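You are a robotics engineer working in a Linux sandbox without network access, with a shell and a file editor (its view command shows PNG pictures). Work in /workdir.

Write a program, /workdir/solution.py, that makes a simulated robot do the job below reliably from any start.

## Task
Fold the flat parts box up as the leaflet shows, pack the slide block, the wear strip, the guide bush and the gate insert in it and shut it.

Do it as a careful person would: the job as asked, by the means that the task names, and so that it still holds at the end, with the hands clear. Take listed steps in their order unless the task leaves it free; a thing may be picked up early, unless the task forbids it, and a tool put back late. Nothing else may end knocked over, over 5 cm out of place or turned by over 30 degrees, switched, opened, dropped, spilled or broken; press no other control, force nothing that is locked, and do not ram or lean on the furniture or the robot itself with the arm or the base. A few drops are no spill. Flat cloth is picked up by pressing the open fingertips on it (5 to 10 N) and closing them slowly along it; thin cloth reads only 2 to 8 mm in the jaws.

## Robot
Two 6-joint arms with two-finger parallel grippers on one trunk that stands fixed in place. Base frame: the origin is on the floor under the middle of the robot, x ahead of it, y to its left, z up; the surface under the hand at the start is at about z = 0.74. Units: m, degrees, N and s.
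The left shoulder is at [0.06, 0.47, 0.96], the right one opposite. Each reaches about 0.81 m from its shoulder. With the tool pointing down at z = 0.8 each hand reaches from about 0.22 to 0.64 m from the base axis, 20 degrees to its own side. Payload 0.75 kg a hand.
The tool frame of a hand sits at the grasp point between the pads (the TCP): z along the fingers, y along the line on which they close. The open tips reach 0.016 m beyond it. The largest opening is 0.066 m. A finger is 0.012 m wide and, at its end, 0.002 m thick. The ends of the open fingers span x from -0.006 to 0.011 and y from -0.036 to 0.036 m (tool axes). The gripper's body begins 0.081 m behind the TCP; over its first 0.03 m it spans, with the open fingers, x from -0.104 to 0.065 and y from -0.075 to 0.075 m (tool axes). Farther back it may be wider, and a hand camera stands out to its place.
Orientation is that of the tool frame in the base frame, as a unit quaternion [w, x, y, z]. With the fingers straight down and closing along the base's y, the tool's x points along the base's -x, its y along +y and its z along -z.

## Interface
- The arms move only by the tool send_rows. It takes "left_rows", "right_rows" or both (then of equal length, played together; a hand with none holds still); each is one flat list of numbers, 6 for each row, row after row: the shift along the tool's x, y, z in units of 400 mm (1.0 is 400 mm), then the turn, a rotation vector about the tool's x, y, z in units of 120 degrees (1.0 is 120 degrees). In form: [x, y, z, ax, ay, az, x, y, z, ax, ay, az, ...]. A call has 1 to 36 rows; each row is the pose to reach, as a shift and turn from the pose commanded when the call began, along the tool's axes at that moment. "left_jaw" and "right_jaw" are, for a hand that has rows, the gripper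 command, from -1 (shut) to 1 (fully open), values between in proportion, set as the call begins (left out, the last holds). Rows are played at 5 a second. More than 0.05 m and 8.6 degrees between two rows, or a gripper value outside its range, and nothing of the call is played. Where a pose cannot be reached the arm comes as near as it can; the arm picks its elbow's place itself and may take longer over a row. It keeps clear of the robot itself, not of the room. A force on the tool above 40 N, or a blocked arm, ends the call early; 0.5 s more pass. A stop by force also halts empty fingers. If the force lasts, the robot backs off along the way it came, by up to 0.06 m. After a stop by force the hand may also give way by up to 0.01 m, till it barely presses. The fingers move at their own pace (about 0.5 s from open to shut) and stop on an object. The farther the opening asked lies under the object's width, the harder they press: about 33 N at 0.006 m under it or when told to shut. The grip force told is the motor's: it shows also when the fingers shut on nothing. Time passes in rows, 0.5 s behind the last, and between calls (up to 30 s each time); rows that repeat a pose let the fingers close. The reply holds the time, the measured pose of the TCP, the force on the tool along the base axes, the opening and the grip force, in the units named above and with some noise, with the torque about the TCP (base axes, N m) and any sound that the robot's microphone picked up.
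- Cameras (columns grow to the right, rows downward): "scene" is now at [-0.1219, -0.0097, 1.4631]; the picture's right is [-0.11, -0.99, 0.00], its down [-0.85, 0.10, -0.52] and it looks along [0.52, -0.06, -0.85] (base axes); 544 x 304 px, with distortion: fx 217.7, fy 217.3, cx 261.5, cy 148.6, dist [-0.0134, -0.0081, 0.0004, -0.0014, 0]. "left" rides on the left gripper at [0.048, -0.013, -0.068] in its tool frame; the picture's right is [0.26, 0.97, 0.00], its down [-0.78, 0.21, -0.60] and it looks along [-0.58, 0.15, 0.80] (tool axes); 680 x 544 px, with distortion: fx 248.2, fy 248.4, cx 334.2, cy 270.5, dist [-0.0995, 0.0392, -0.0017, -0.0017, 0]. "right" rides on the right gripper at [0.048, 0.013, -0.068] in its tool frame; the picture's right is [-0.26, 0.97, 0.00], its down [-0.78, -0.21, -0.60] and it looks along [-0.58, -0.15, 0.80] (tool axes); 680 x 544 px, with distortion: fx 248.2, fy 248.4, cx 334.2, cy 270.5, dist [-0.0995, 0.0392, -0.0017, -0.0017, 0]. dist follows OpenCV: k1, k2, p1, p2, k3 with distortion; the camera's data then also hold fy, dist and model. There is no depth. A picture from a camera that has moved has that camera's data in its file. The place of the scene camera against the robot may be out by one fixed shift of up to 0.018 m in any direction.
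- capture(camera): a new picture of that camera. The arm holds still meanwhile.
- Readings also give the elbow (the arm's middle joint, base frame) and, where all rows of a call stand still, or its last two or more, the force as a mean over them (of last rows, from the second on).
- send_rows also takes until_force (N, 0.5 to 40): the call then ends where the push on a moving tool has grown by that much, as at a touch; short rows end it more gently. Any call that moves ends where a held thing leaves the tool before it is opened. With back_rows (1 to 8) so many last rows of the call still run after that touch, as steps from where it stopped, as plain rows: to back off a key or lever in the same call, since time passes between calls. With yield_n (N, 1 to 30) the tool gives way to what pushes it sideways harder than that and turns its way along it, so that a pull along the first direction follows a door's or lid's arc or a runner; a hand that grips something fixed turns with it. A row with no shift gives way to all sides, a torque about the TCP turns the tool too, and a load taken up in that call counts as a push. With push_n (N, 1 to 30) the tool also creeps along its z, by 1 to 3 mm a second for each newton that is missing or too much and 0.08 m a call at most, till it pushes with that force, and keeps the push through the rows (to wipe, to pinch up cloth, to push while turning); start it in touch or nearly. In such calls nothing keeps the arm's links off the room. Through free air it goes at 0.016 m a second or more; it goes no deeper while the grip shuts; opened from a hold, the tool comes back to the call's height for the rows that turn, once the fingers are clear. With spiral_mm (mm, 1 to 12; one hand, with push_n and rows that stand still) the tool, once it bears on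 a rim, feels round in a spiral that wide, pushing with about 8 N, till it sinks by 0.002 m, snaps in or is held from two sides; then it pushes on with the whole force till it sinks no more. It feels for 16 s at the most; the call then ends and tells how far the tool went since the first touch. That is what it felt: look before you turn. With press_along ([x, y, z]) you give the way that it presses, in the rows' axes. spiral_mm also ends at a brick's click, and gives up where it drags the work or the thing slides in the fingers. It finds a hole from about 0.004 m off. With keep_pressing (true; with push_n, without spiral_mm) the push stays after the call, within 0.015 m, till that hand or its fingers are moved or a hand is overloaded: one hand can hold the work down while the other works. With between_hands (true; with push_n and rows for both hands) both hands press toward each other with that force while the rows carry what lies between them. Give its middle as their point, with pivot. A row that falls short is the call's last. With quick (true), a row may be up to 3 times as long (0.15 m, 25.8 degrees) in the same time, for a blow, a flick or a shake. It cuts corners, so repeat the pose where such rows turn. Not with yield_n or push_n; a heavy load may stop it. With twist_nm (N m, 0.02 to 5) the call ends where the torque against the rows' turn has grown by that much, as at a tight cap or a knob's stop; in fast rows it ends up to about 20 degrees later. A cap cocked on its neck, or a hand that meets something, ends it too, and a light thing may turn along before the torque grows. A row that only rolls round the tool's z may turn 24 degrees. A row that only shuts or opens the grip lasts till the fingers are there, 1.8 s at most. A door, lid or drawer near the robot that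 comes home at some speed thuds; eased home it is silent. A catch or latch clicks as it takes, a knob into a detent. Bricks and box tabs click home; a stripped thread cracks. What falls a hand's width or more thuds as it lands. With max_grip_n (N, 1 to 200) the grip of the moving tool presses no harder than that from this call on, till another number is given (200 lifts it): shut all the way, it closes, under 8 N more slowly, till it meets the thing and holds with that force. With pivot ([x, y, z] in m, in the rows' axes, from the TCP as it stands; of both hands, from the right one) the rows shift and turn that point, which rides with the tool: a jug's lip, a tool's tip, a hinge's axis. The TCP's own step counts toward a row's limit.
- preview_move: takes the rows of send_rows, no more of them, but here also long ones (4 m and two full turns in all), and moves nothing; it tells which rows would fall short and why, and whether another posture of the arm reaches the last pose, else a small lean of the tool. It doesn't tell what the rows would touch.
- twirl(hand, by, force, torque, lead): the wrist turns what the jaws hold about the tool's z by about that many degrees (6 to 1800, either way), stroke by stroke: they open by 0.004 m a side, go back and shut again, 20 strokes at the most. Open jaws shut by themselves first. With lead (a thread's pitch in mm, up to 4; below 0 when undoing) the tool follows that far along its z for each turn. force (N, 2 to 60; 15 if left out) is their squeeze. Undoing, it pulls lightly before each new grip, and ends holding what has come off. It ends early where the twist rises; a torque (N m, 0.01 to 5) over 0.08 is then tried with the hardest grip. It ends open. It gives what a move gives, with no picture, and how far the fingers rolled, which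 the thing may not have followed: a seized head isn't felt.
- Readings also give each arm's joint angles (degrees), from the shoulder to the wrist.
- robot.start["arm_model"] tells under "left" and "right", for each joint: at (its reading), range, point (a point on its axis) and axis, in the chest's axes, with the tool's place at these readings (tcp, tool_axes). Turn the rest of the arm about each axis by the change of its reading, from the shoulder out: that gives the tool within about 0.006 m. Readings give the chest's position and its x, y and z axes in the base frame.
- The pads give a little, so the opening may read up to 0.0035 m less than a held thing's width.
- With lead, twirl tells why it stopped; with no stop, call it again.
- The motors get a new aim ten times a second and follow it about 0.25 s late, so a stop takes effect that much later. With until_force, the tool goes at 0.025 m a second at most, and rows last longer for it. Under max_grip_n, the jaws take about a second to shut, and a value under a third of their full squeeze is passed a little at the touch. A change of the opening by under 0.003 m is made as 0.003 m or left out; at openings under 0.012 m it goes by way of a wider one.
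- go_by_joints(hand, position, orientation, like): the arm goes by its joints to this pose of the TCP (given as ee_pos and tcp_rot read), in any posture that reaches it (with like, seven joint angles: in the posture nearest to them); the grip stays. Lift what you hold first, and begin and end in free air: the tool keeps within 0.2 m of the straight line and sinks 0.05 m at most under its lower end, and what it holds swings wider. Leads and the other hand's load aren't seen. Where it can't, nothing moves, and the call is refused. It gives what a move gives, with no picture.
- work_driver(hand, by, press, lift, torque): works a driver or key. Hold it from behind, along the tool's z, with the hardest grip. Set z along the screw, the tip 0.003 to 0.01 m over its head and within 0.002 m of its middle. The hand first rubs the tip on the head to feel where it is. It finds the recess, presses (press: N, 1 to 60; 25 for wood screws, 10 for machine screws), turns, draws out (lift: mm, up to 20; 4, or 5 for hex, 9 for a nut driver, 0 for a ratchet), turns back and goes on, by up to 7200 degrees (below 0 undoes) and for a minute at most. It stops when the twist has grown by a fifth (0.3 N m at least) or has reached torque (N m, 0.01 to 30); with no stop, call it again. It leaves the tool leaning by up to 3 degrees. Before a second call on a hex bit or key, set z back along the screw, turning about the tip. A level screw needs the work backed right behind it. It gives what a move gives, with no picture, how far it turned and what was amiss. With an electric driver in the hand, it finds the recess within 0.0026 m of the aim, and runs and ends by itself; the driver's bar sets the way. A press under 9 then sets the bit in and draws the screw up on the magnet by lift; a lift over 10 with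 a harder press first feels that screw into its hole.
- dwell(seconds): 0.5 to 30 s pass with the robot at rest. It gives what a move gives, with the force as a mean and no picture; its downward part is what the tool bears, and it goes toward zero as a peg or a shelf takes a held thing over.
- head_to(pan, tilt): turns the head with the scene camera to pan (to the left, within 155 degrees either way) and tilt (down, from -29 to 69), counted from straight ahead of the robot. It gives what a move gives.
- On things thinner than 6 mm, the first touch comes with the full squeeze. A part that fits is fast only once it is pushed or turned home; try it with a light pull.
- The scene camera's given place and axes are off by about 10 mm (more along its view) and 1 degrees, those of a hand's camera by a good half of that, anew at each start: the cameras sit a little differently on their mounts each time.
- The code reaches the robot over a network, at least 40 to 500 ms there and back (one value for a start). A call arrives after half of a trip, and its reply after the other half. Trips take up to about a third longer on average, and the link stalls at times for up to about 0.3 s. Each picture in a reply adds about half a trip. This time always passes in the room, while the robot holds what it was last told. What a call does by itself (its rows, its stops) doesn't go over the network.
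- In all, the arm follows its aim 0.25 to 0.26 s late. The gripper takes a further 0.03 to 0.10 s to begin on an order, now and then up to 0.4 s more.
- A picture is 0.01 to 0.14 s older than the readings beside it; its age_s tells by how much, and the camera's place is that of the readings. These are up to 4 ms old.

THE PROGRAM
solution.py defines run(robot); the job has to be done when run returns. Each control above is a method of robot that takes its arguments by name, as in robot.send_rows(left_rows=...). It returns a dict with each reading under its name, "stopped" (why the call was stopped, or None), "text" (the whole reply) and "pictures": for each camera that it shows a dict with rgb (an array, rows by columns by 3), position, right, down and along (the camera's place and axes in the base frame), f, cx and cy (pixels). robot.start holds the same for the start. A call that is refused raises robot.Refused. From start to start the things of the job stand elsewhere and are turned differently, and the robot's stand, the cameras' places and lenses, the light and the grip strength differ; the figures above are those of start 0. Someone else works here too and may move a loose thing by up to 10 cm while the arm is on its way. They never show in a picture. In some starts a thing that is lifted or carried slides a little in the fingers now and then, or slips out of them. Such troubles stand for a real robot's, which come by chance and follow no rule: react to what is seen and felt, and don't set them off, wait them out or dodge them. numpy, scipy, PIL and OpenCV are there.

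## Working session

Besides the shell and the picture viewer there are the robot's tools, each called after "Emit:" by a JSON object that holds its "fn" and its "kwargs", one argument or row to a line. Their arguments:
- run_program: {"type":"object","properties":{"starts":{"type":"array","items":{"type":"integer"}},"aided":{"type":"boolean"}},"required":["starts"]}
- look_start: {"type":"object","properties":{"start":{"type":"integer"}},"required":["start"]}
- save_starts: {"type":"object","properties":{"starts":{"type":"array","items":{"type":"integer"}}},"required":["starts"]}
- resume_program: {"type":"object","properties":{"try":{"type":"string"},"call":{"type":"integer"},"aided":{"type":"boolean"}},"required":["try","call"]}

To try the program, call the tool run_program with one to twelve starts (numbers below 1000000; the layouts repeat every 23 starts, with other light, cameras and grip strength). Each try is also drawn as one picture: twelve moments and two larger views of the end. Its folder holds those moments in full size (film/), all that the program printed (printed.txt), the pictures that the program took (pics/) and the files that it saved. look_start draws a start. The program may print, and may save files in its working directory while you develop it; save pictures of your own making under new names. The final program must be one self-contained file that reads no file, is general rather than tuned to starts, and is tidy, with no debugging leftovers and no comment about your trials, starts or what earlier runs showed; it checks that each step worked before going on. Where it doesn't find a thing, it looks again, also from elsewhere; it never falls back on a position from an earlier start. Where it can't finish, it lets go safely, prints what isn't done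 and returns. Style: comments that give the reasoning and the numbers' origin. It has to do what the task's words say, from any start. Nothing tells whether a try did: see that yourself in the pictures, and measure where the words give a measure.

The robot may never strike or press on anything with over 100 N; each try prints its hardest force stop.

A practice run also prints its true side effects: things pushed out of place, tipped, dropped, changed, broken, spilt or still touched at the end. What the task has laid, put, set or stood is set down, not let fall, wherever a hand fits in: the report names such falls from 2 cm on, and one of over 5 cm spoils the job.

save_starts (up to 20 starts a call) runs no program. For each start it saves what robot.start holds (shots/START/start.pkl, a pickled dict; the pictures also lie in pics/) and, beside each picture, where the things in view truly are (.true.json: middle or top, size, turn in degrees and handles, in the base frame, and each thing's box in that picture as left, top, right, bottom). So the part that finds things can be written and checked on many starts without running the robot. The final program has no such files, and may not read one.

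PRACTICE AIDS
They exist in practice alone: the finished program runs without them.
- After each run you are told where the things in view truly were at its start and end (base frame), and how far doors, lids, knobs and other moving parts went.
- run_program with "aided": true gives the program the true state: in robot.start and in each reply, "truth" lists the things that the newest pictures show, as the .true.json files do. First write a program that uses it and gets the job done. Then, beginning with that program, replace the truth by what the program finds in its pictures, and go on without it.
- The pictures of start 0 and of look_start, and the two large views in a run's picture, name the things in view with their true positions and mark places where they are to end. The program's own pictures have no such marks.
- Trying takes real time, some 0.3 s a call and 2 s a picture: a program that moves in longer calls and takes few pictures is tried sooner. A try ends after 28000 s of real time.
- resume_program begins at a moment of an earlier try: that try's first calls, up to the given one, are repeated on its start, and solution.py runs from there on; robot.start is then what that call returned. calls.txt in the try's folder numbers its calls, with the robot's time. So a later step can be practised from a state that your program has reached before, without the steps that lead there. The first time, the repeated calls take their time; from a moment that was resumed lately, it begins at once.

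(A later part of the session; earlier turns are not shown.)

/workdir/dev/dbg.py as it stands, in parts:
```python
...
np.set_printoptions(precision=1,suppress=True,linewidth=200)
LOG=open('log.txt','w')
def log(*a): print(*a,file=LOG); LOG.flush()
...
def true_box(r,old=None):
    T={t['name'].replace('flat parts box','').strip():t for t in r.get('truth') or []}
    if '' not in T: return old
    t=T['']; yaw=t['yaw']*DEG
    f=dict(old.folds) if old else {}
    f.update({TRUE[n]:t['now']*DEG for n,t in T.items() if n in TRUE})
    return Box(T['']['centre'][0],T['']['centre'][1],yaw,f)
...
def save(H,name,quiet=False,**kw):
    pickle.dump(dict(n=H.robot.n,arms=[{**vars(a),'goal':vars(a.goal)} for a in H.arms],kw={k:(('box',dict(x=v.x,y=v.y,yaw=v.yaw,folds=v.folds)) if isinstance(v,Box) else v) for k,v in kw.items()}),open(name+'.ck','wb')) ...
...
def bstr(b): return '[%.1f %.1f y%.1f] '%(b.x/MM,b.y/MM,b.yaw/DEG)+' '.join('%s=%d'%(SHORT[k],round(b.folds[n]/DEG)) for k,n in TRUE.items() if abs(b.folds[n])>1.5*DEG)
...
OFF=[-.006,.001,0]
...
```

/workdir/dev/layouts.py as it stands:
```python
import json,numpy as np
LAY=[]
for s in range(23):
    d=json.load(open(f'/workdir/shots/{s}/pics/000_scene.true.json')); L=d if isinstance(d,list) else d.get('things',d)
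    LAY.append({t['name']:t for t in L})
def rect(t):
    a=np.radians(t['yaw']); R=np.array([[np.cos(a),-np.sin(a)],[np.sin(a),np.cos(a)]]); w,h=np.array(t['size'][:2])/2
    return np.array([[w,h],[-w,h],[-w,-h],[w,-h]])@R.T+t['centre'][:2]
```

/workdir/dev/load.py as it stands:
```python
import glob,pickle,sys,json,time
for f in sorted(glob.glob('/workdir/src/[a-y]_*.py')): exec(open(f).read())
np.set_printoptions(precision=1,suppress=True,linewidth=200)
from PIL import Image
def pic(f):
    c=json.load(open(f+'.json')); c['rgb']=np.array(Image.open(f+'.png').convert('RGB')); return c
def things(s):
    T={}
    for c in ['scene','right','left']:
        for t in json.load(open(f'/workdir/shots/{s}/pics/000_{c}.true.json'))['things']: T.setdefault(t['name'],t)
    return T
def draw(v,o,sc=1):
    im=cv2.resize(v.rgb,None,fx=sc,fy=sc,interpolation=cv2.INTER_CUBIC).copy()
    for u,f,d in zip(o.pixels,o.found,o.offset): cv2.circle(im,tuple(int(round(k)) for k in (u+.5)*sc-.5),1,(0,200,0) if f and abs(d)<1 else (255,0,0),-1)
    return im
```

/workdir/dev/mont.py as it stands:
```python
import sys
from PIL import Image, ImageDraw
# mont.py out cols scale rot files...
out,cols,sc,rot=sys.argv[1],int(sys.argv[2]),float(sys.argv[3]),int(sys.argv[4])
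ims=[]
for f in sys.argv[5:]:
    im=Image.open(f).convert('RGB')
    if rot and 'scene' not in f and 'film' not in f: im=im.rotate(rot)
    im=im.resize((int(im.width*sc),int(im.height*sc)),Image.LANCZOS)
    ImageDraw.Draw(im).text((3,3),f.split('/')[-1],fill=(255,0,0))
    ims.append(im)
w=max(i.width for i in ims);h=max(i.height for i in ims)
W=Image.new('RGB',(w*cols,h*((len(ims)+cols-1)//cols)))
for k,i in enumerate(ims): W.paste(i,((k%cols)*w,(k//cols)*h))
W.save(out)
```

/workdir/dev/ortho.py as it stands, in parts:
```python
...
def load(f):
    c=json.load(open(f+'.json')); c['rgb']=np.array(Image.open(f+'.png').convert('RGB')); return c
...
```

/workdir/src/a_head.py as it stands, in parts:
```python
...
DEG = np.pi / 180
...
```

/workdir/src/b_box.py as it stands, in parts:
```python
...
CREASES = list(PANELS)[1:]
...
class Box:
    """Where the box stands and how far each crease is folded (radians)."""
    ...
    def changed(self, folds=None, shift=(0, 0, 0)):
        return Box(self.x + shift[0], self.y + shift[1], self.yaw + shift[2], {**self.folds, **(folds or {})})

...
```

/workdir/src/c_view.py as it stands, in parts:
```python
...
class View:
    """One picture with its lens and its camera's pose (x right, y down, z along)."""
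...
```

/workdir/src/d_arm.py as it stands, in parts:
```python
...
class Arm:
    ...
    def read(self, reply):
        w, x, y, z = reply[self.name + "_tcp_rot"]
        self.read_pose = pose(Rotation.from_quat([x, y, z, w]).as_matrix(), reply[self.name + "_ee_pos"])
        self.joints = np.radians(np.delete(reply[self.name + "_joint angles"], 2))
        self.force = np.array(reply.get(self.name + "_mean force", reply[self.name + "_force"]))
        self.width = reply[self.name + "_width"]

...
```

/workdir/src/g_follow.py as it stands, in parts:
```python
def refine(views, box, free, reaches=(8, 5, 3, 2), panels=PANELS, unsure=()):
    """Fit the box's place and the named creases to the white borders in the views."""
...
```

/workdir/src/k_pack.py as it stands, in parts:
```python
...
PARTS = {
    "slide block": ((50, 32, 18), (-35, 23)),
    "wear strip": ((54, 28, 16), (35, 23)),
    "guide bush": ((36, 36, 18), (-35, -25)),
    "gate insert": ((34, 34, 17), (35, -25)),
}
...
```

```bash
cd /workdir; ls runs | tr '\n' ' '; cat dev/build.sh; for r in 060 059 052 051 050 032 031; do echo "=== $r"; sed -n '/^def run(/,$p' runs/${r}_start0/solution.py | grep -v '^CK=' | cut -c1-240 | head -40; done 2>/dev/null
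```

```text
003_start0 004_start0 005_start0 006_start0 007_start0 008_start0 009_start0 010_start0 011_start0 012_start0 013_start0 013_start1 013_start6 014_start0 015_start0 015_start14 015_start18 016_start0 016_start14 017_start0 018_start0 019_start0 020_start0 021_start0 022_start0 023_start0 024_start0 025_start0 026_start0 027_start0 028_start0 029_start0 030_start0 031_start0 032_start0 033_start0 034_start0 035_start0 036_start0 037_start0 038_start0 039_start0 040_start0 041_start0 042_start0 043_start0 044_start0 045_start0 046_start0 047_start0 048_start0 049_start0 050_start0 051_start0 052_start0 053_start0 054_start0 055_start0 056_start0 057_start0 058_start0 059_start0 060_start0 061_start0 062_start0 063_start0 064_start0 065_start0 066_start0 067_start0 068_start0 069_start0 #!/bin/bash
# build.sh exp.py [checkpoint.ck] : sources + debug helpers + experiment
cd /workdir; for f in src/[a-y]_*.py dev/dbg.py "$1"; do cat $f; echo; echo; done > solution.py
if [ -n "$2" ]; then echo "CK='$(base64 -w0 $2)'" >> solution.py; python3 -c "import pickle;print('resume call',pickle.load(open('$2','rb'))['n'])"; fi
python3 -m py_compile solution.py && rm -rf __pycache__
=== 060
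def run(robot):
    H,kw=restore(robot); box=kw['box']; a=H.right; l=H.left
    T=raised(l.aim,-.008)
    def pr(f,dz=0):
        H.play({l:[Push(raised(T,-(f*.1+dz)*MM),-Z*f)]*3}); log(f,snap(H,'left'),l.force,H.lag(l)/MM,a.width,H.reply['right_grasp_force'],news(H.reply))
    pr(10)
    H.set_jaws(a,13*MM,max_grip_n=200); pr(12); pr(18,1); pr(24,2); pr(28,2)
    H.set_jaws(a,0,max_grip_n=10); pr(26,2)
    save(H,'pressed',box=box)


=== 059
def run(robot):
    H,kw=restore(robot); box=kw['box']; a=H.right; l=H.left
    box=roll(H,box); press_ridge(H,box)
    save(H,'pressed',box=box)


=== 052
def run(robot):
    H,kw=restore(robot); box=kw['box']; a=H.right; l=H.left
    box=shift_box(H,a,box,.35,-.175,-86)
    save(H,'stand',box=box)
    roll(H,box)


=== 051
def run(robot):
    H,kw=restore(robot); box=kw['box']; a=H.right; l=H.left
    box=press_over(H,a,box,'right side')


=== 050
def run(robot):
    H,kw=restore(robot); box=kw['box']; a=H.right; l=H.left
    box=ear(H,a,box,'right back ear',3,-115,-58)
    save(H,'propped',box=box)
    roll(H,box)


=== 032
def run(robot):
    H,kw=restore(robot); box=kw['box']; a=H.right; l=H.left
    box=shift_box(H,a,box,.37,-.27,-150)
    box=raise_panel(H,a,box,'top',0)
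    h=(box.folds['top']+box.folds['inner'])/2+14*DEG
    S=[box.changed(s) for s in (dict(top=h,inner=h),deg(top=45,inner=45),deg(top=72,inner=72),deg(front=92,top=26,inner=26))]
    g=edge_grip(H,a,'inner',0,S); log('ease',g.ease/DEG)
    g.scoop(box,S[0]); log(snap(H,'right'))
    for s,N in ((deg(top=72,inner=72),3),(deg(front=40,top=40,inner=40),1),(deg(front=92,top=26,inner=26),2),(deg(front=45,top=34,inner=34),0)):
        g.bring(g.box.changed(s),N); log(snap(H,'right'),a.force,H.lag(a)/MM)
    g.release(44*MM); box=see(H,a,g.box,{'front':(10*DEG,70*DEG),'top':(10*DEG,50*DEG)})
    box=shift_box(H,a,box,.35,-.20,-95)
    save(H,'hem',box=box)


=== 031
def run(robot):
    H,kw=restore(robot); box=kw['box']; a=H.right
    name='left side'
    box=raise_panel(H,a,box,name,0)
    g0=box.changed({name:box.folds[name]+27*DEG})
    g=edge_grip(H,a,name,0,[g0,g0.changed({name:90*DEG}),g0.changed({name:135*DEG})]); log('ease',g.ease/DEG)
    g.scoop(box,g0.folds[name]); log(snap(H,'right'))
    g.bend(90*DEG,2); log(snap(H,'right'),a.force)
    g.bend(140*DEG); log(snap(H,'right'),a.force,H.lag(a)/MM)
    g.bend(85*DEG,1); g.bring(Box(.40,-.25,-95*DEG,g.box.folds),1,15*MM); g.bend(76*DEG,0); g.release()
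    box=g.box; hover(H,a,box,name,0); box=see(H,a,box,{name:(30*DEG,90*DEG)})
    for name,press in (('right back ear',4),('right front ear',2),('left front ear',4),('left back ear',6)):
        box=ear(H,a,box,name,press)
```

```bash
cd /workdir; for r in 052 059 061 069; do echo "=== $r"; cut -c1-220 runs/${r}_start0/log.txt | head -50; done; cat runs/069_start0/printed.txt | tail -20; ls runs/069_start0
```

```text
=== 052
shift by right side 28.826815250676773
seen [362.9 -167.8 y-94.7] RS=79 LS=74 FW=19 WT=5 IW=72 RBE=-39 LBE=82 RFE=83 LFE=83 fit 0.94 | true [371 -169 742 y-95 t0] RS=79 RFE=83 RBE=-38 IW=72 FW=19 LBE=82 LFE=83 LS=74
  ck 309
   grip width 1.8 [-3.1 -2.1  2.8] [1.4 0.6 1.7]
seen [351.5 -175.0 y-86.9] RS=79 LS=75 FW=19 WT=5 IW=72 RBE=-39 LBE=82 RFE=83 LFE=83 fit 0.94 | true [360 -176 742 y-87 t0] RS=78 RFE=83 RBE=-33 IW=72 FW=19 LBE=82 LFE=83 LS=74
  ck 318
CHECKPOINT stand 318 t=480
left ease 7.516922849748064 [ 54.4  63.   44.3  18.8  43.6 -35.2]
   grip width 1.8 [-5.4  7.   5.3] [-0.6 -1.9  0. ]
seen [352.8 -173.3 y-85.8] RS=79 LS=81 FW=19 WT=5 IW=72 RBE=-39 LBE=84 RFE=83 LFE=83 fit 0.92 | true [360 -175 742 y-86 t1] LBE=85 LS=80 IW=72 LFE=83 WT=6 FW=19 RFE=83
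  ck 331
B[-129.9   12.1] A[-63.8  12.2] w66.1 F[0.1 2.2 4.8]
[361 -174 742 y-86 t1] LBE=85 LFE=83 IW=72 FW=42 LS=80 RFE=83 RS=78 B[-112.8   32. ] A[-46.8  34.5] w66.1 F[ 2.3  7.1 -4.8] [ 1.4 -3.7  1.4] 
[361 -173 742 y-86 t1] LBE=85 IW=72 WT=6 LFE=90 FW=87 LS=92 RFE=89 B[-73.9  51.4] A[-18.   86.6] w66.1 F[-1.2  1.6 -0.5] [ 0.5 -6.3  1.9] 
CHECKPOINT upright 339 t=508
[361 -173 741 y-86 t0] LBE=85 IW=72 WT=6 LFE=90 FW=87 LS=92 RFE=89 B[-74.7  50. ] A[-39.7  72.5] w41.6 F[-2.4  0.2  4.7] [ 0.7 -6.4  2. ] 
=== 059
left ease 7.516922849748064 [ 54.4  63.   44.3  18.8  43.6 -35.2]
   grip width 1.8 [-5.4  6.8  5.4] [-0.7 -2.  -0.5]
seen [352.7 -173.8 y-85.8] RS=78 LS=81 FW=20 WT=5 IW=71 RBE=-38 LBE=83 RFE=83 LFE=83 fit 0.90 | true [360 -175 742 y-86 t1] LBE=85 LS=80 IW=72 RFE=83 WT=6 FW=19 LFE=83
  ck 331
B[-129.3   12.4] A[-63.2  12.7] w66.1 F[-4.  -5.7  1.5]
[362 -175 743 y-86 t1] LBE=86 IW=72 FW=41 RFE=83 LS=81 LFE=83 RS=75 B[-111.8   32.1] A[-45.7  35.1] w66.1 F[ 2.9  5.5 -4.8] [ 1.1 -3.2  1.1] 
[364 -175 741 y-84 t0] LBE=87 IW=72 WT=6 FW=88 RFE=89 LS=92 LFE=90 RS=81 B[-69.7  50.5] A[-14.  86.] w66.1 F[-5.4 -6.4  3.3] [ 0.6 -5.4  1.6] 
CHECKPOINT upright 341 t=510
[367 -176 741 y-83 t0] LBE=88 WT=6 IW=72 FW=86 RFE=89 LS=92 LFE=90 RS=82 B[-67.1  50.4] A[-38.2  68.8] w34.3 F[-0.1  0.6  4.6]
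[367 -176 741 y-83 t0] LBE=88 WT=9 IW=108 FW=83 RFE=89 LS=92 LFE=90 RS=85 B[-71.7  48.9] A[-37.4  49.5] w34.3 F[-4.9 -3.2  6.6] [ 0.  -6.6  1.8] 
[367 -175 741 y-83 t0] LBE=88 WT=15 IW=132 FW=90 RFE=90 LS=92 LFE=90 RS=87 B[-64.6  33.9] A[-42.2  34.3] w22.4 F[4.9 2.3 8.3] [ 0.1 -6.7  1.8] 
[367 -175 741 y-83 t0] LBE=88 IW=127 WT=39 FW=90 RFE=90 LS=92 LFE=90 RS=88 B[-64.1  26.4] A[-48.   26.9] w16.1 F[-1.6 -5.7 21.8] [ 0.  -6.7  1.9] 
[366 -175 741 y-83 t0] LBE=88 IW=122 FW=91 WT=57 RFE=90 LS=92 LFE=90 RS=88 B[-64.8  21.7] A[-56.4  22. ] w8.4 F[8.  2.9 3.2] [ 0.5 -6.5  1.7] 
CHECKPOINT squeezed 353 t=524
CHECKPOINT free 356 t=529
ridge y -61.975504273058206
[364 -177 742 y-84 t1] IW=120 FW=90 WT=60 RFE=90 LFE=90 LS=92 RS=88 LBE=83 RBE=-33 [ 0.5  0.3 -0. ]
CHECKPOINT above 360 t=536
6 [364 -177 742 y-85 t1] IW=120 FW=90 WT=60 RFE=90 LFE=90 LS=92 RS=88 LBE=83 RBE=-33 [-1.   3.2 10.9] [ 0.9 -1.9  1.6] 0.008 
12 [364 -177 742 y-85 t1] IW=119 FW=90 WT=60 RFE=90 LFE=90 LS=92 RS=88 LBE=83 RBE=-33 [-2.1  2.9 14.9] [ 0.9 -1.9  1.3] 0.008 
17 [363 -177 743 y-85 t1] IW=119 FW=90 WT=61 RFE=90 LFE=90 LS=92 RS=88 LBE=83 RBE=-33 [-0.3 -0.7 19.1] [ 1.1 -1.9  1.1] 0.008 
22 [363 -177 743 y-85 t1] IW=118 FW=90 WT=62 RFE=90 LFE=90 LS=92 RS=88 LBE=83 RBE=-33 [ 0.4 -3.6 24.1] [ 1.8 -2.7  0.8] 0.008 
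CHECKPOINT pressed 372 t=546
=== 061
24 [362 -176 742 y-85 t1] IW=108 FW=90 WT=70 RFE=90 LFE=90 LS=88 RS=88 LBE=83 RBE=-33 [ 1.9 -8.  25.1] [ 2.3 -4.8  0.3] 0.0098 17.8 
16 [362 -175 742 y-85 t1] IW=110 FW=90 WT=70 RFE=90 LFE=90 LS=88 RS=88 LBE=83 RBE=-33 [ 3.  -6.8 15.6] [ 2.1 -5.2  1.7] 0.0084 19.0 
10 [362 -175 742 y-85 t1] IW=110 FW=90 WT=70 RFE=90 LFE=90 LS=88 RS=88 LBE=83 RBE=-33 [ 0.6 -0.7  8.9] [ 2.  -5.3  1.3] 0.0084 19.5 
18 [362 -175 742 y-85 t1] IW=110 FW=90 WT=70 RFE=90 LFE=90 LS=88 RS=88 LBE=83 RBE=-33 [-0.5  0.  18.4] [ 1.9 -5.3  0.9] 0.0084 19.6 
26 [362 -175 743 y-85 t1] IW=110 FW=90 WT=70 RFE=90 LFE=90 LS=88 RS=88 LBE=83 RBE=-33 [ 4.4 -9.9 27.3] [ 2.2 -4.9  0.5] 0.0084 19.1 
26 [362 -175 743 y-85 t1] IW=109 FW=90 WT=71 RFE=90 LFE=90 LS=88 RS=88 LBE=83 RBE=-33 [ 4.2 -9.6 27.6] [ 2.4 -5.1  0.5] 0.008 32.6 
   SOUND 389 heard: click, click
26 [362 -174 743 y-85 t1] IW=100 FW=90 WT=80 RFE=90 LFE=90 LS=89 RS=89 LBE=83 RBE=-33 [ 3.4 -8.1 27.7] [ 2.3 -6.1  1.4] 0.0091 4.5 
26 [362 -174 742 y-85 t1] IW=97 FW=90 WT=84 RFE=90 LFE=90 LS=89 RS=89 LBE=83 RBE=-33 [ 3.3 -7.3 26.2] [ 2.3 -6.6  1.8] 0.0123 0.3 
26 [362 -173 742 y-85 t1] IW=96 FW=90 WT=84 RFE=90 LFE=90 LS=89 RS=89 LBE=83 RBE=-33 [ 2.8 -6.2 28. ] [ 2.2 -6.8  1.7] 0.0084 32.8 
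CHECKPOINT pressed 397 t=572
=== 069
65 [338 -112 741 y-158 t0] FLAP=58 LID=57 WT=82 IW=97 LW=96 FW=90 RW=91 LS=89 RS=90 BW=90 [ 1.4 -0.9 -1. ] 0.0504 0.3
78 [338 -112 741 y-158 t0] FLAP=65 LID=63 WT=82 IW=97 FW=90 LW=96 RW=91 LS=89 RS=90 BW=85 [ 1.2 -0.8 -1.2] 0.0476 0.6
90 [338 -112 741 y-158 t0] FLAP=79 LID=64 WT=82 IW=97 LW=96 FW=90 RW=91 LS=89 RS=90 BW=83 [ 1.  -0.6 -1.5] 0.0437 1.0
102 [339 -113 741 y-158 t0] FLAP=91 LID=64 WT=82 IW=97 LW=96 FW=90 RW=91 LS=89 RS=90 BW=83 [ 0.5 -0.6 -2.4] 0.0392 1.3
[339 -113 741 y-158 t0] FLAP=91 WT=82 LID=73 IW=97 FW=90 LW=94 RW=90 LS=89 RS=90 BW=85 [ 1.2 -2.5 -1.8] [  0.3 -54.9  78.4]
79 [339 -113 741 y-158 t0] FLAP=93 WT=82 IW=97 LID=78 FW=90 LW=94 RW=90 LS=89 RS=90 BW=86 [ 1.  -2.1 -2.4] [ -7.3 -10.3   1.5] [  0.3 -56.6  65.4]
84 [341 -117 741 y-158 t0] FLAP=93 WT=82 IW=97 FW=90 LID=82 LW=94 RW=90 LS=89 RS=90 BW=86 [-0.6  0.2 -1.9] [ -6.3 -11.2   2.8] [ -0.4 -54.4  53.5]
(87, 83, 70) [341 -117 741 y-158 t0] FLAP=92 WT=82 IW=97 FW=90 LID=84 LW=94 RW=90 LS=89 RS=90 BW=87 [-0.5 -0.4  1.3] [ 6.9 11.8 -2.4]
(88, 85, 95) [341 -117 741 y-158 t0] WT=82 FLAP=91 IW=97 FW=90 LID=86 LW=94 RW=90 LS=89 RS=90 BW=87 [-0.6 -0.6 -0.5] [ 7.4  8.2 -2.7]
(89, 93, 92) [341 -117 741 y-158 t0] WT=82 FLAP=86 IW=98 FW=90 LID=94 LW=94 LS=89 RW=90 RS=90 BW=88 [ 0.1 -1.  -1.1] [-4.6 -8.8  2.7]
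[341 -117 741 y-158 t0] WT=81 IW=98 FLAP=85 FW=90 LID=95 LW=94 LS=90 RW=90 RS=90 BW=88 [ 0.  -0.9  1. ] [-4.8 -7.   6.3]
[341 -117 741 y-158 t0] WT=81 LID=95 IW=98 FW=90 FLAP=85 LW=94 RW=90 LS=90 RS=90 BW=88
[341 -117 741 y-158 t0] WT=81 LID=95 IW=98 FW=90 FLAP=85 LW=94 RW=90 LS=90 RS=90 BW=88
CHECKPOINT shut 790 t=1138
calls.txt
film
film.png
log.txt
pics
printed.txt
shut.ck
solution.py
```

View /workdir/runs/069_start0/film.png

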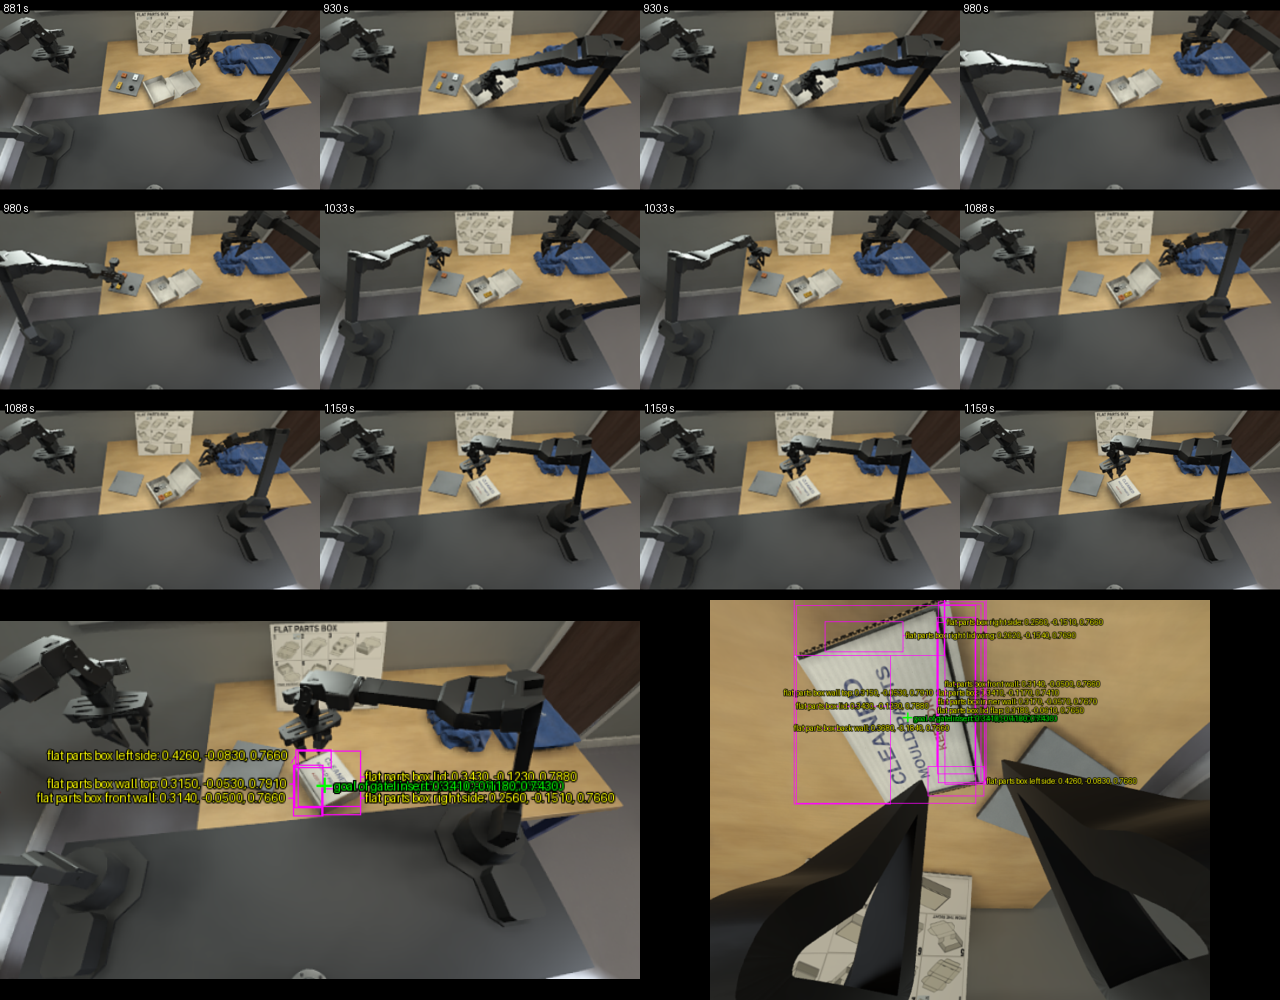

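View /workdir/start0/pics/000_scene.png

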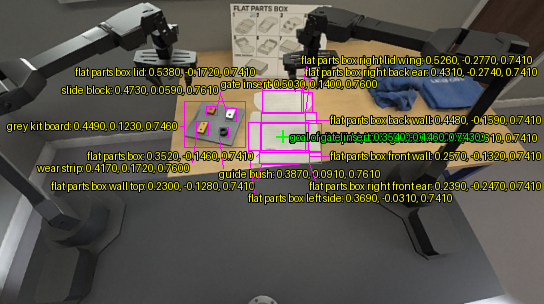

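```bash
cd /workdir; nproc; free -g | head -2; python3 -c "
exec(open('dev/layouts.py').read())
for s,L in enumerate(LAY):
    b=L['flat parts box']; k=[t for n,t in L.items() if 'board' in n][0]
    print(s,'box %.3f %.3f %4d'%(*b['centre'][:2],b['yaw']),'| board %.3f %.3f %4d'%(*k['centre'][:2],k['yaw']), '|',[(n[:12],np.round(t['centre'][:2],2).tolist()) for n,t in L.items() if not n.startswith(('flat parts','slide','wear','guide','gate','box ins')) and 'board' not in n])
"; cat /tmp/t3.py; cat /tmp/t4.py
```

```text
2
               total        used        free      shared  buff/cache   available
Mem:               3           0           3           0           0           3
0 box 0.352 -0.146  -98 | board 0.449 0.123  160 | []
1 box 0.305 -0.108 -106 | board 0.340 0.177 -115 | []
2 box 0.430 -0.099  174 | board 0.424 0.244 -179 | []
3 box 0.325 -0.174 -169 | board 0.375 0.168   -7 | []
4 box 0.297 -0.092 -109 | board 0.469 0.152  103 | []
5 box 0.422 -0.258 -113 | board 0.389 0.067   69 | []
6 box 0.327 -0.175  -97 | board 0.372 0.105 -180 | []
7 box 0.357 -0.249  162 | board 0.467 0.099  107 | []
8 box 0.445 -0.307 -167 | board 0.393 0.052   17 | []
exec(open('/workdir/dev/load.py').read()); exec(open('/workdir/dev/lib.py').read()); exec(open('/workdir/dev/layouts.py').read())
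arms={'r':Arm('right'),'l':Arm('left')}
def room(a,T):
    c=body_corners(T)[:,0]; return min(a.ease(T)/DEG,(c.min()-.15)/MM/2,(.65-c.max())/MM/2)
def side_ease(a,b,name,along=0,top=100):
    f=Fork(None,a,b,name,along,13*MM)
    e1=max(min(room(a,f.goal(t*DEG,OPEN,side=s).T) for t in (0,20,43)) for s in (1,-1))
    S=[b.changed({name:t*DEG}) for t in (47,70,90,top)]
    e2=max(min(room(a,edge_grip(None,a,name,along,S,(s,)).tool(k)) for k in S) for s in (1,-1))
    return min(e1,e2)
for i,L in enumerate(LAY):
    t=L['flat parts box']; b=Box(*t['centre'][:2],t['yaw']*DEG); k=L['grey kit board']
    parts=[np.hypot(*(np.array(L[n]['centre'][:2])-[.06,.47])) for n in ('slide block','wear strip','guide bush','gate insert') if n in L]
    print(i,'%.2f %.2f %d'%(b.x,b.y,t['yaw']),np.round([max(side_ease(arms[a],b,n,al*MM) for al in (-45,0,45)) for a in 'rl' for n in ('right side','left side')]),'board %.2f %.2f %d'%(*k['centre'][:2],k['yaw']),'corner',np.round(rect(k)[rect(k)[:,1].argmin()]*1000),'rmax %.2f'%max(parts))
exec(open('/workdir/dev/load.py').read())
l=Arm('left')
for s in range(23):
    T=things(s); o=[]
    for n in PARTS:
        if n not in T: o.append('-'); continue
        p=pose(turn(Z*T[n]['yaw']*DEG),T[n]['centre'])
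        t=best_transfer(l,n,p,Box(.32,-.14,-156*DEG)); o.append('r%.2f e%3d w%d n%d l%d'%(np.linalg.norm((p[:3,3]-l.shoulder)[:2]),t.ease/DEG,t.width/MM,len(t.path),np.degrees(np.arccos(-t.pick[2,2]))+.5))
    k=T.get('grey kit board'); print(s,' | '.join(o),[T[n]['yaw'] for n in PARTS if n in T],k and k['centre'][:2])Traceback (most recent call last):
  File "<string>", line 4, in <module>
    b=L['flat parts box']; k=[t for n,t in L.items() if 'board' in n][0]
                             ~~~~~~~~~~~~~~~~~~~~~~~~~~~~~~~~~~~~~~~~^^^
IndexError: list index out of range
```

```bash
cd /workdir; python3 -c "
exec(open('dev/load.py').read()); exec(open('dev/layouts.py').read())
for s in range(23):
    L=things(s)
    b=L['flat parts box']; k=L.get('grey kit board')
    print(s,'box %.3f %.3f %4d'%(*b['centre'][:2],b['yaw']),'| board %.3f %.3f %4d'%(*k['centre'][:2],k['yaw']) if k else None, 'minY corner',np.round(rect(k)[rect(k)[:,1].argmin()]*1000) if k else None, [n for n in PARTS if n not in L])
print(json.dumps([t for n,t in things(0).items() if not n.startswith('flat parts box ')]))
"; ls pics shots/0 shots/0/pics; sed -n '1,400p' runs/069_start0/printed.txt | cut -c1-300; ls runs/069_start0/film
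```

```text
0 box 0.352 -0.146  -98 | board 0.449 0.123  160 minY corner [504.  -3.] []
1 box 0.305 -0.108 -106 | board 0.340 0.177 -115 minY corner [390.  49.] []
2 box 0.430 -0.099  174 | board 0.424 0.244 -179 minY corner [331. 142.] []
3 box 0.325 -0.174 -169 | board 0.375 0.168   -7 minY corner [457.  57.] []
4 box 0.297 -0.092 -109 | board 0.469 0.152  103 minY corner [393.  37.] []
5 box 0.422 -0.258 -113 | board 0.389 0.067   69 minY corner [448. -58.] []
6 box 0.327 -0.175  -97 | board 0.372 0.105 -180 minY corner [277.   5.] []
7 box 0.357 -0.249  162 | board 0.467 0.099  107 minY corner [399. -21.] []
8 box 0.445 -0.307 -167 | board 0.393 0.052   17 minY corner [331. -71.] []
9 box 0.322 -0.237 -104 None minY corner None []
10 box 0.304 -0.189 -120 None minY corner None []
11 box 0.381 -0.136 -107 None minY corner None []
12 box 0.294 -0.097  159 | board 0.443 0.229 -121 minY corner [480.  96.] []
13 box 0.348 -0.200 -130 | board 0.415 0.077 -133 minY corner [423. -61.] []
14 box 0.396 -0.147 -107 None minY corner None []
15 box 0.423 -0.075 -166 | board 0.445 0.240  -84 minY corner [355. 135.] []
16 box 0.489 -0.229  142 | board 0.492 0.091  160 minY corner [547. -35.] []
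17 box 0.513 -0.172  169 | board 0.505 0.211 -170 minY corner [429.  96.] []
18 box 0.332 -0.125  -91 None minY corner None []
19 box 0.294 -0.247  -63 | board 0.435 0.100  -58 minY corner [401. -34.] []
20 box 0.339 -0.151  -79 None minY corner None []
21 box 0.315 -0.232  -71 | board 0.471 0.100  163 minY corner [533. -23.] []
22 box 0.380 -0.129 -104 | board 0.447 0.171  -55 minY corner [420.  36.] []
[{"name": "flat parts box", "centre": [0.352, -0.146, 0.741], "size": [0.183, 0.143, 0.003], "yaw": -98.0, "tilt": 0, "foot_top_z": [0.74, 0.743], "box": [260, 122, 308, 152]}, {"name": "slide block", "centre": [0.473, 0.059, 0.761], "size": [0.05, 0.032, 0.018], "yaw": 160.0, "tilt": 0, "foot_top_z": [0.752, 0.77], "box": [225, 108, 236, 121]}, {"name": "wear strip", "centre": [0.417, 0.172, 0.76], "size": [0.054, 0.028, 0.016], "yaw": 160.0, "tilt": 0, "foot_top_z": [0.752, 0.768], "box": [196, 121, 208, 135]}, {"name": "guide bush", "centre": [0.387, 0.091, 0.761], "size": [0.036, 0.036, 0.018], "yaw": 160.0, "tilt": 0, "foot_top_z": [0.752, 0.77], "box": [219, 127, 228, 137]}, {"name": "gate insert", "centre": [0.503, 0.14, 0.76], "size": [0.034, 0.034, 0.017], "yaw": 160.0, "tilt": 0, "foot_top_z": [0.752, 0.769], "box": [206, 106, 217, 115]}, {"name": "grey kit board", "centre": [0.449, 0.123, 0.746], "size": [0.19, 0.2, 0.012], "yaw": 160.0, "tilt": 0, "foot_top_z": [0.74, 0.752], "box": [184, 101, 245, 147]}]
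pics:

shots/0:
pics
start.pkl

shots/0/pics:
000_left.json
000_left.png
000_left.true.json
000_right.json
000_right.png
000_right.true.json
000_scene.json
000_scene.png
000_scene.true.json
00_881s.png
01_930s.png
02_930s.png
03_980s.png
04_980s.png
05_1033s.png
06_1033s.png
07_1088s.png
08_1088s.png
09_1159s.png
10_1159s.png
11_1159s.png
```

```bash
cd /workdir; python3 dev/mont.py /tmp/m.png 4 0.72 0 $(for s in 1 2 3 5 7 8 9 10 11 12 13 14 15 16 17 18 19 20 21 22; do cp shots/$s/pics/000_scene.png /tmp/scene_$s.png; echo /tmp/scene_$s.png; done)
```

```text
(no output)
```

View /tmp/m.png

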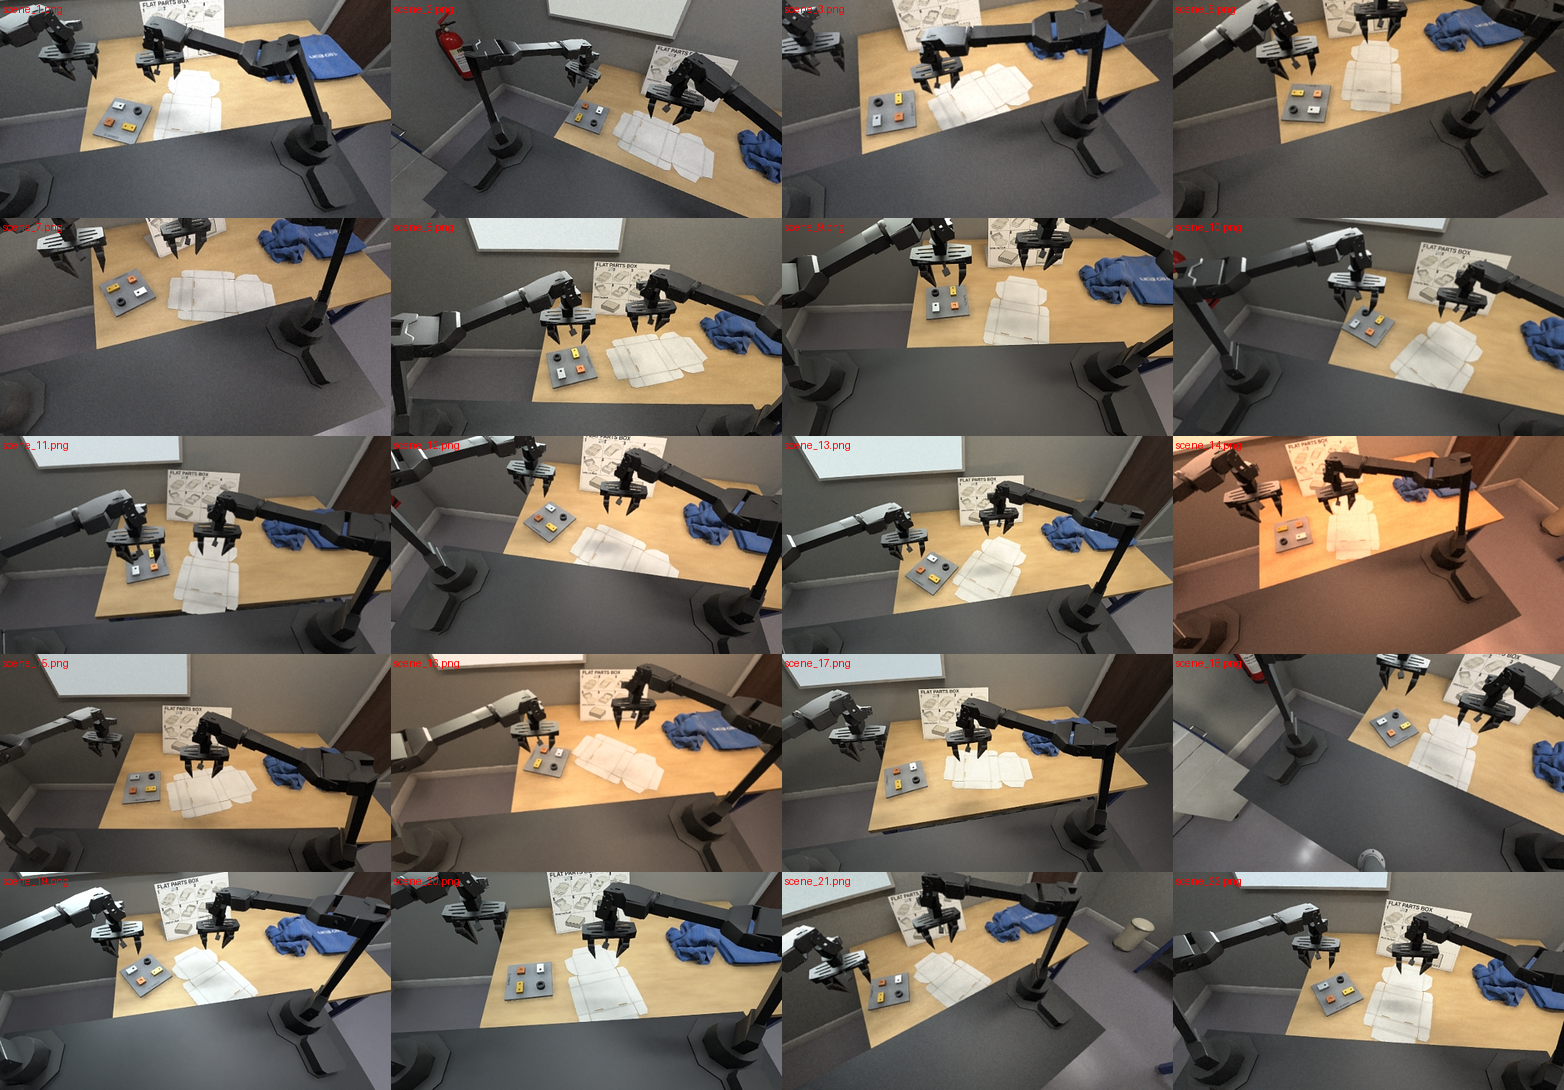

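```bash
cd /workdir; ls runs/06[3-8]*/view*.pkl | tr '\n' ' '; cat > dev/vload.py <<'E'
exec(open('/workdir/dev/load.py').read())
import os
def log(*a): pass
_d=open('/workdir/dev/dbg.py').read().replace("LOG=open('log.txt','w')","LOG=open('/dev/null','w')"); exec(_d)
def vload(f):
    d=pickle.load(open(f,'rb')); c=d['camera']
    rgb=d['rgb'] if 'rgb' in d else cv2.imdecode(d['png'],1)
    v=View(dict(rgb=rgb,f=d['focal'][0],fy=d['focal'][1],cx=d['centre'][0],cy=d['centre'][1],dist=d['dist'],right=c[:3,0],down=c[:3,1],along=c[:3,2],position=c[:3,3]))
    b=d['box'] and Box(**d['box']); return v,b,true_box(d,b),d
E
cat > /tmp/v1.py <<'E'
exec(open('/workdir/dev/vload.py').read())
fs=sys.argv[1:]
for i,f in enumerate(fs):
    v,b,t,d=vload(f); r=refine([v],t.changed(shift=OFF),[n for n in CREASES if abs(t.folds[n])>2*DEG],reaches=(12,8,5,3,2))
    print(f,bstr(r),'%.2f'%r.fit); Image.fromarray(draw(v,r.outlines[0])).save('/tmp/o%d.png'%i)
E
python3 /tmp/v1.py $(ls runs/063*/view*.pkl | sed -n '1p;5p') $(ls runs/064*/view*.pkl | sed -n '3p;$p') $(ls runs/066*/view*.pkl); python3 dev/mont.py /tmp/m.png 3 0.8 0 /tmp/o[0-5].png
```

```text
runs/063_start0/view404.pkl runs/063_start0/view407.pkl runs/063_start0/view420.pkl runs/063_start0/view423.pkl runs/063_start0/view433.pkl runs/063_start0/view436.pkl runs/063_start0/view451.pkl runs/063_start0/view482.pkl runs/063_start0/view485.pkl runs/063_start0/view503.pkl runs/064_start0/view485.pkl runs/064_start0/view495.pkl runs/064_start0/view498.pkl runs/064_start0/view514.pkl runs/064_start0/view545.pkl runs/064_start0/view548.pkl runs/064_start0/view560.pkl runs/064_start0/view563.pkl runs/064_start0/view572.pkl runs/064_start0/view575.pkl runs/064_start0/view590.pkl runs/064_start0/view603.pkl runs/064_start0/view632.pkl runs/065_start0/view635.pkl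 runs/065_start0/view648.pkl runs/065_start0/view651.pkl runs/065_start0/view663.pkl runs/066_start0/view745.pkl runs/066_start0/view757.pkl runs/068_start0/view620.pkl runs/068_start0/view623.pkl runs/068_start0/view635.pkl runs/068_start0/view638.pkl runs/068_start0/view648.pkl runs/068_start0/view734.pkl runs/063_start0/view404.pkl [356.0 -175.3 y-84.5] RS=89 LS=89 FW=90 WT=82 IW=97 RBE=-33 LBE=83 RFE=90 LFE=90 0.75
runs/063_start0/view433.pkl [347.9 -290.9 y-64.1] RS=92 LS=88 FW=88 WT=82 IW=97 RBE=69 LBE=83 RFE=90 LFE=90 0.77
runs/064_start0/view498.pkl [320.7 -307.9 y-66.5] RS=91 LS=89 FW=89 WT=82 IW=97 RBE=69 LBE=83 RFE=90 LFE=90 RW=91 0.91
runs/064_start0/view632.pkl [340.2 -76.1 y-163.9] RS=91 LS=90 FW=90 WT=82 IW=97 RBE=62 LBE=82 RFE=90 LFE=90 FLAP=96 RW=91 LW=96 0.89
runs/066_start0/view745.pkl [332.6 -100.6 y-157.9] RS=91 LS=90 FW=90 WT=82 IW=96 RBE=87 LBE=82 RFE=90 LFE=90 FLAP=95 RW=91 LW=95 0.84
runs/066_start0/view757.pkl [333.7 -98.4 y-157.9] RS=91 LS=89 BW=18 FW=90 WT=82 IW=97 RBE=87 LBE=83 RFE=90 LFE=90 LID=2 FLAP=96 RW=91 LW=96 0.68
```

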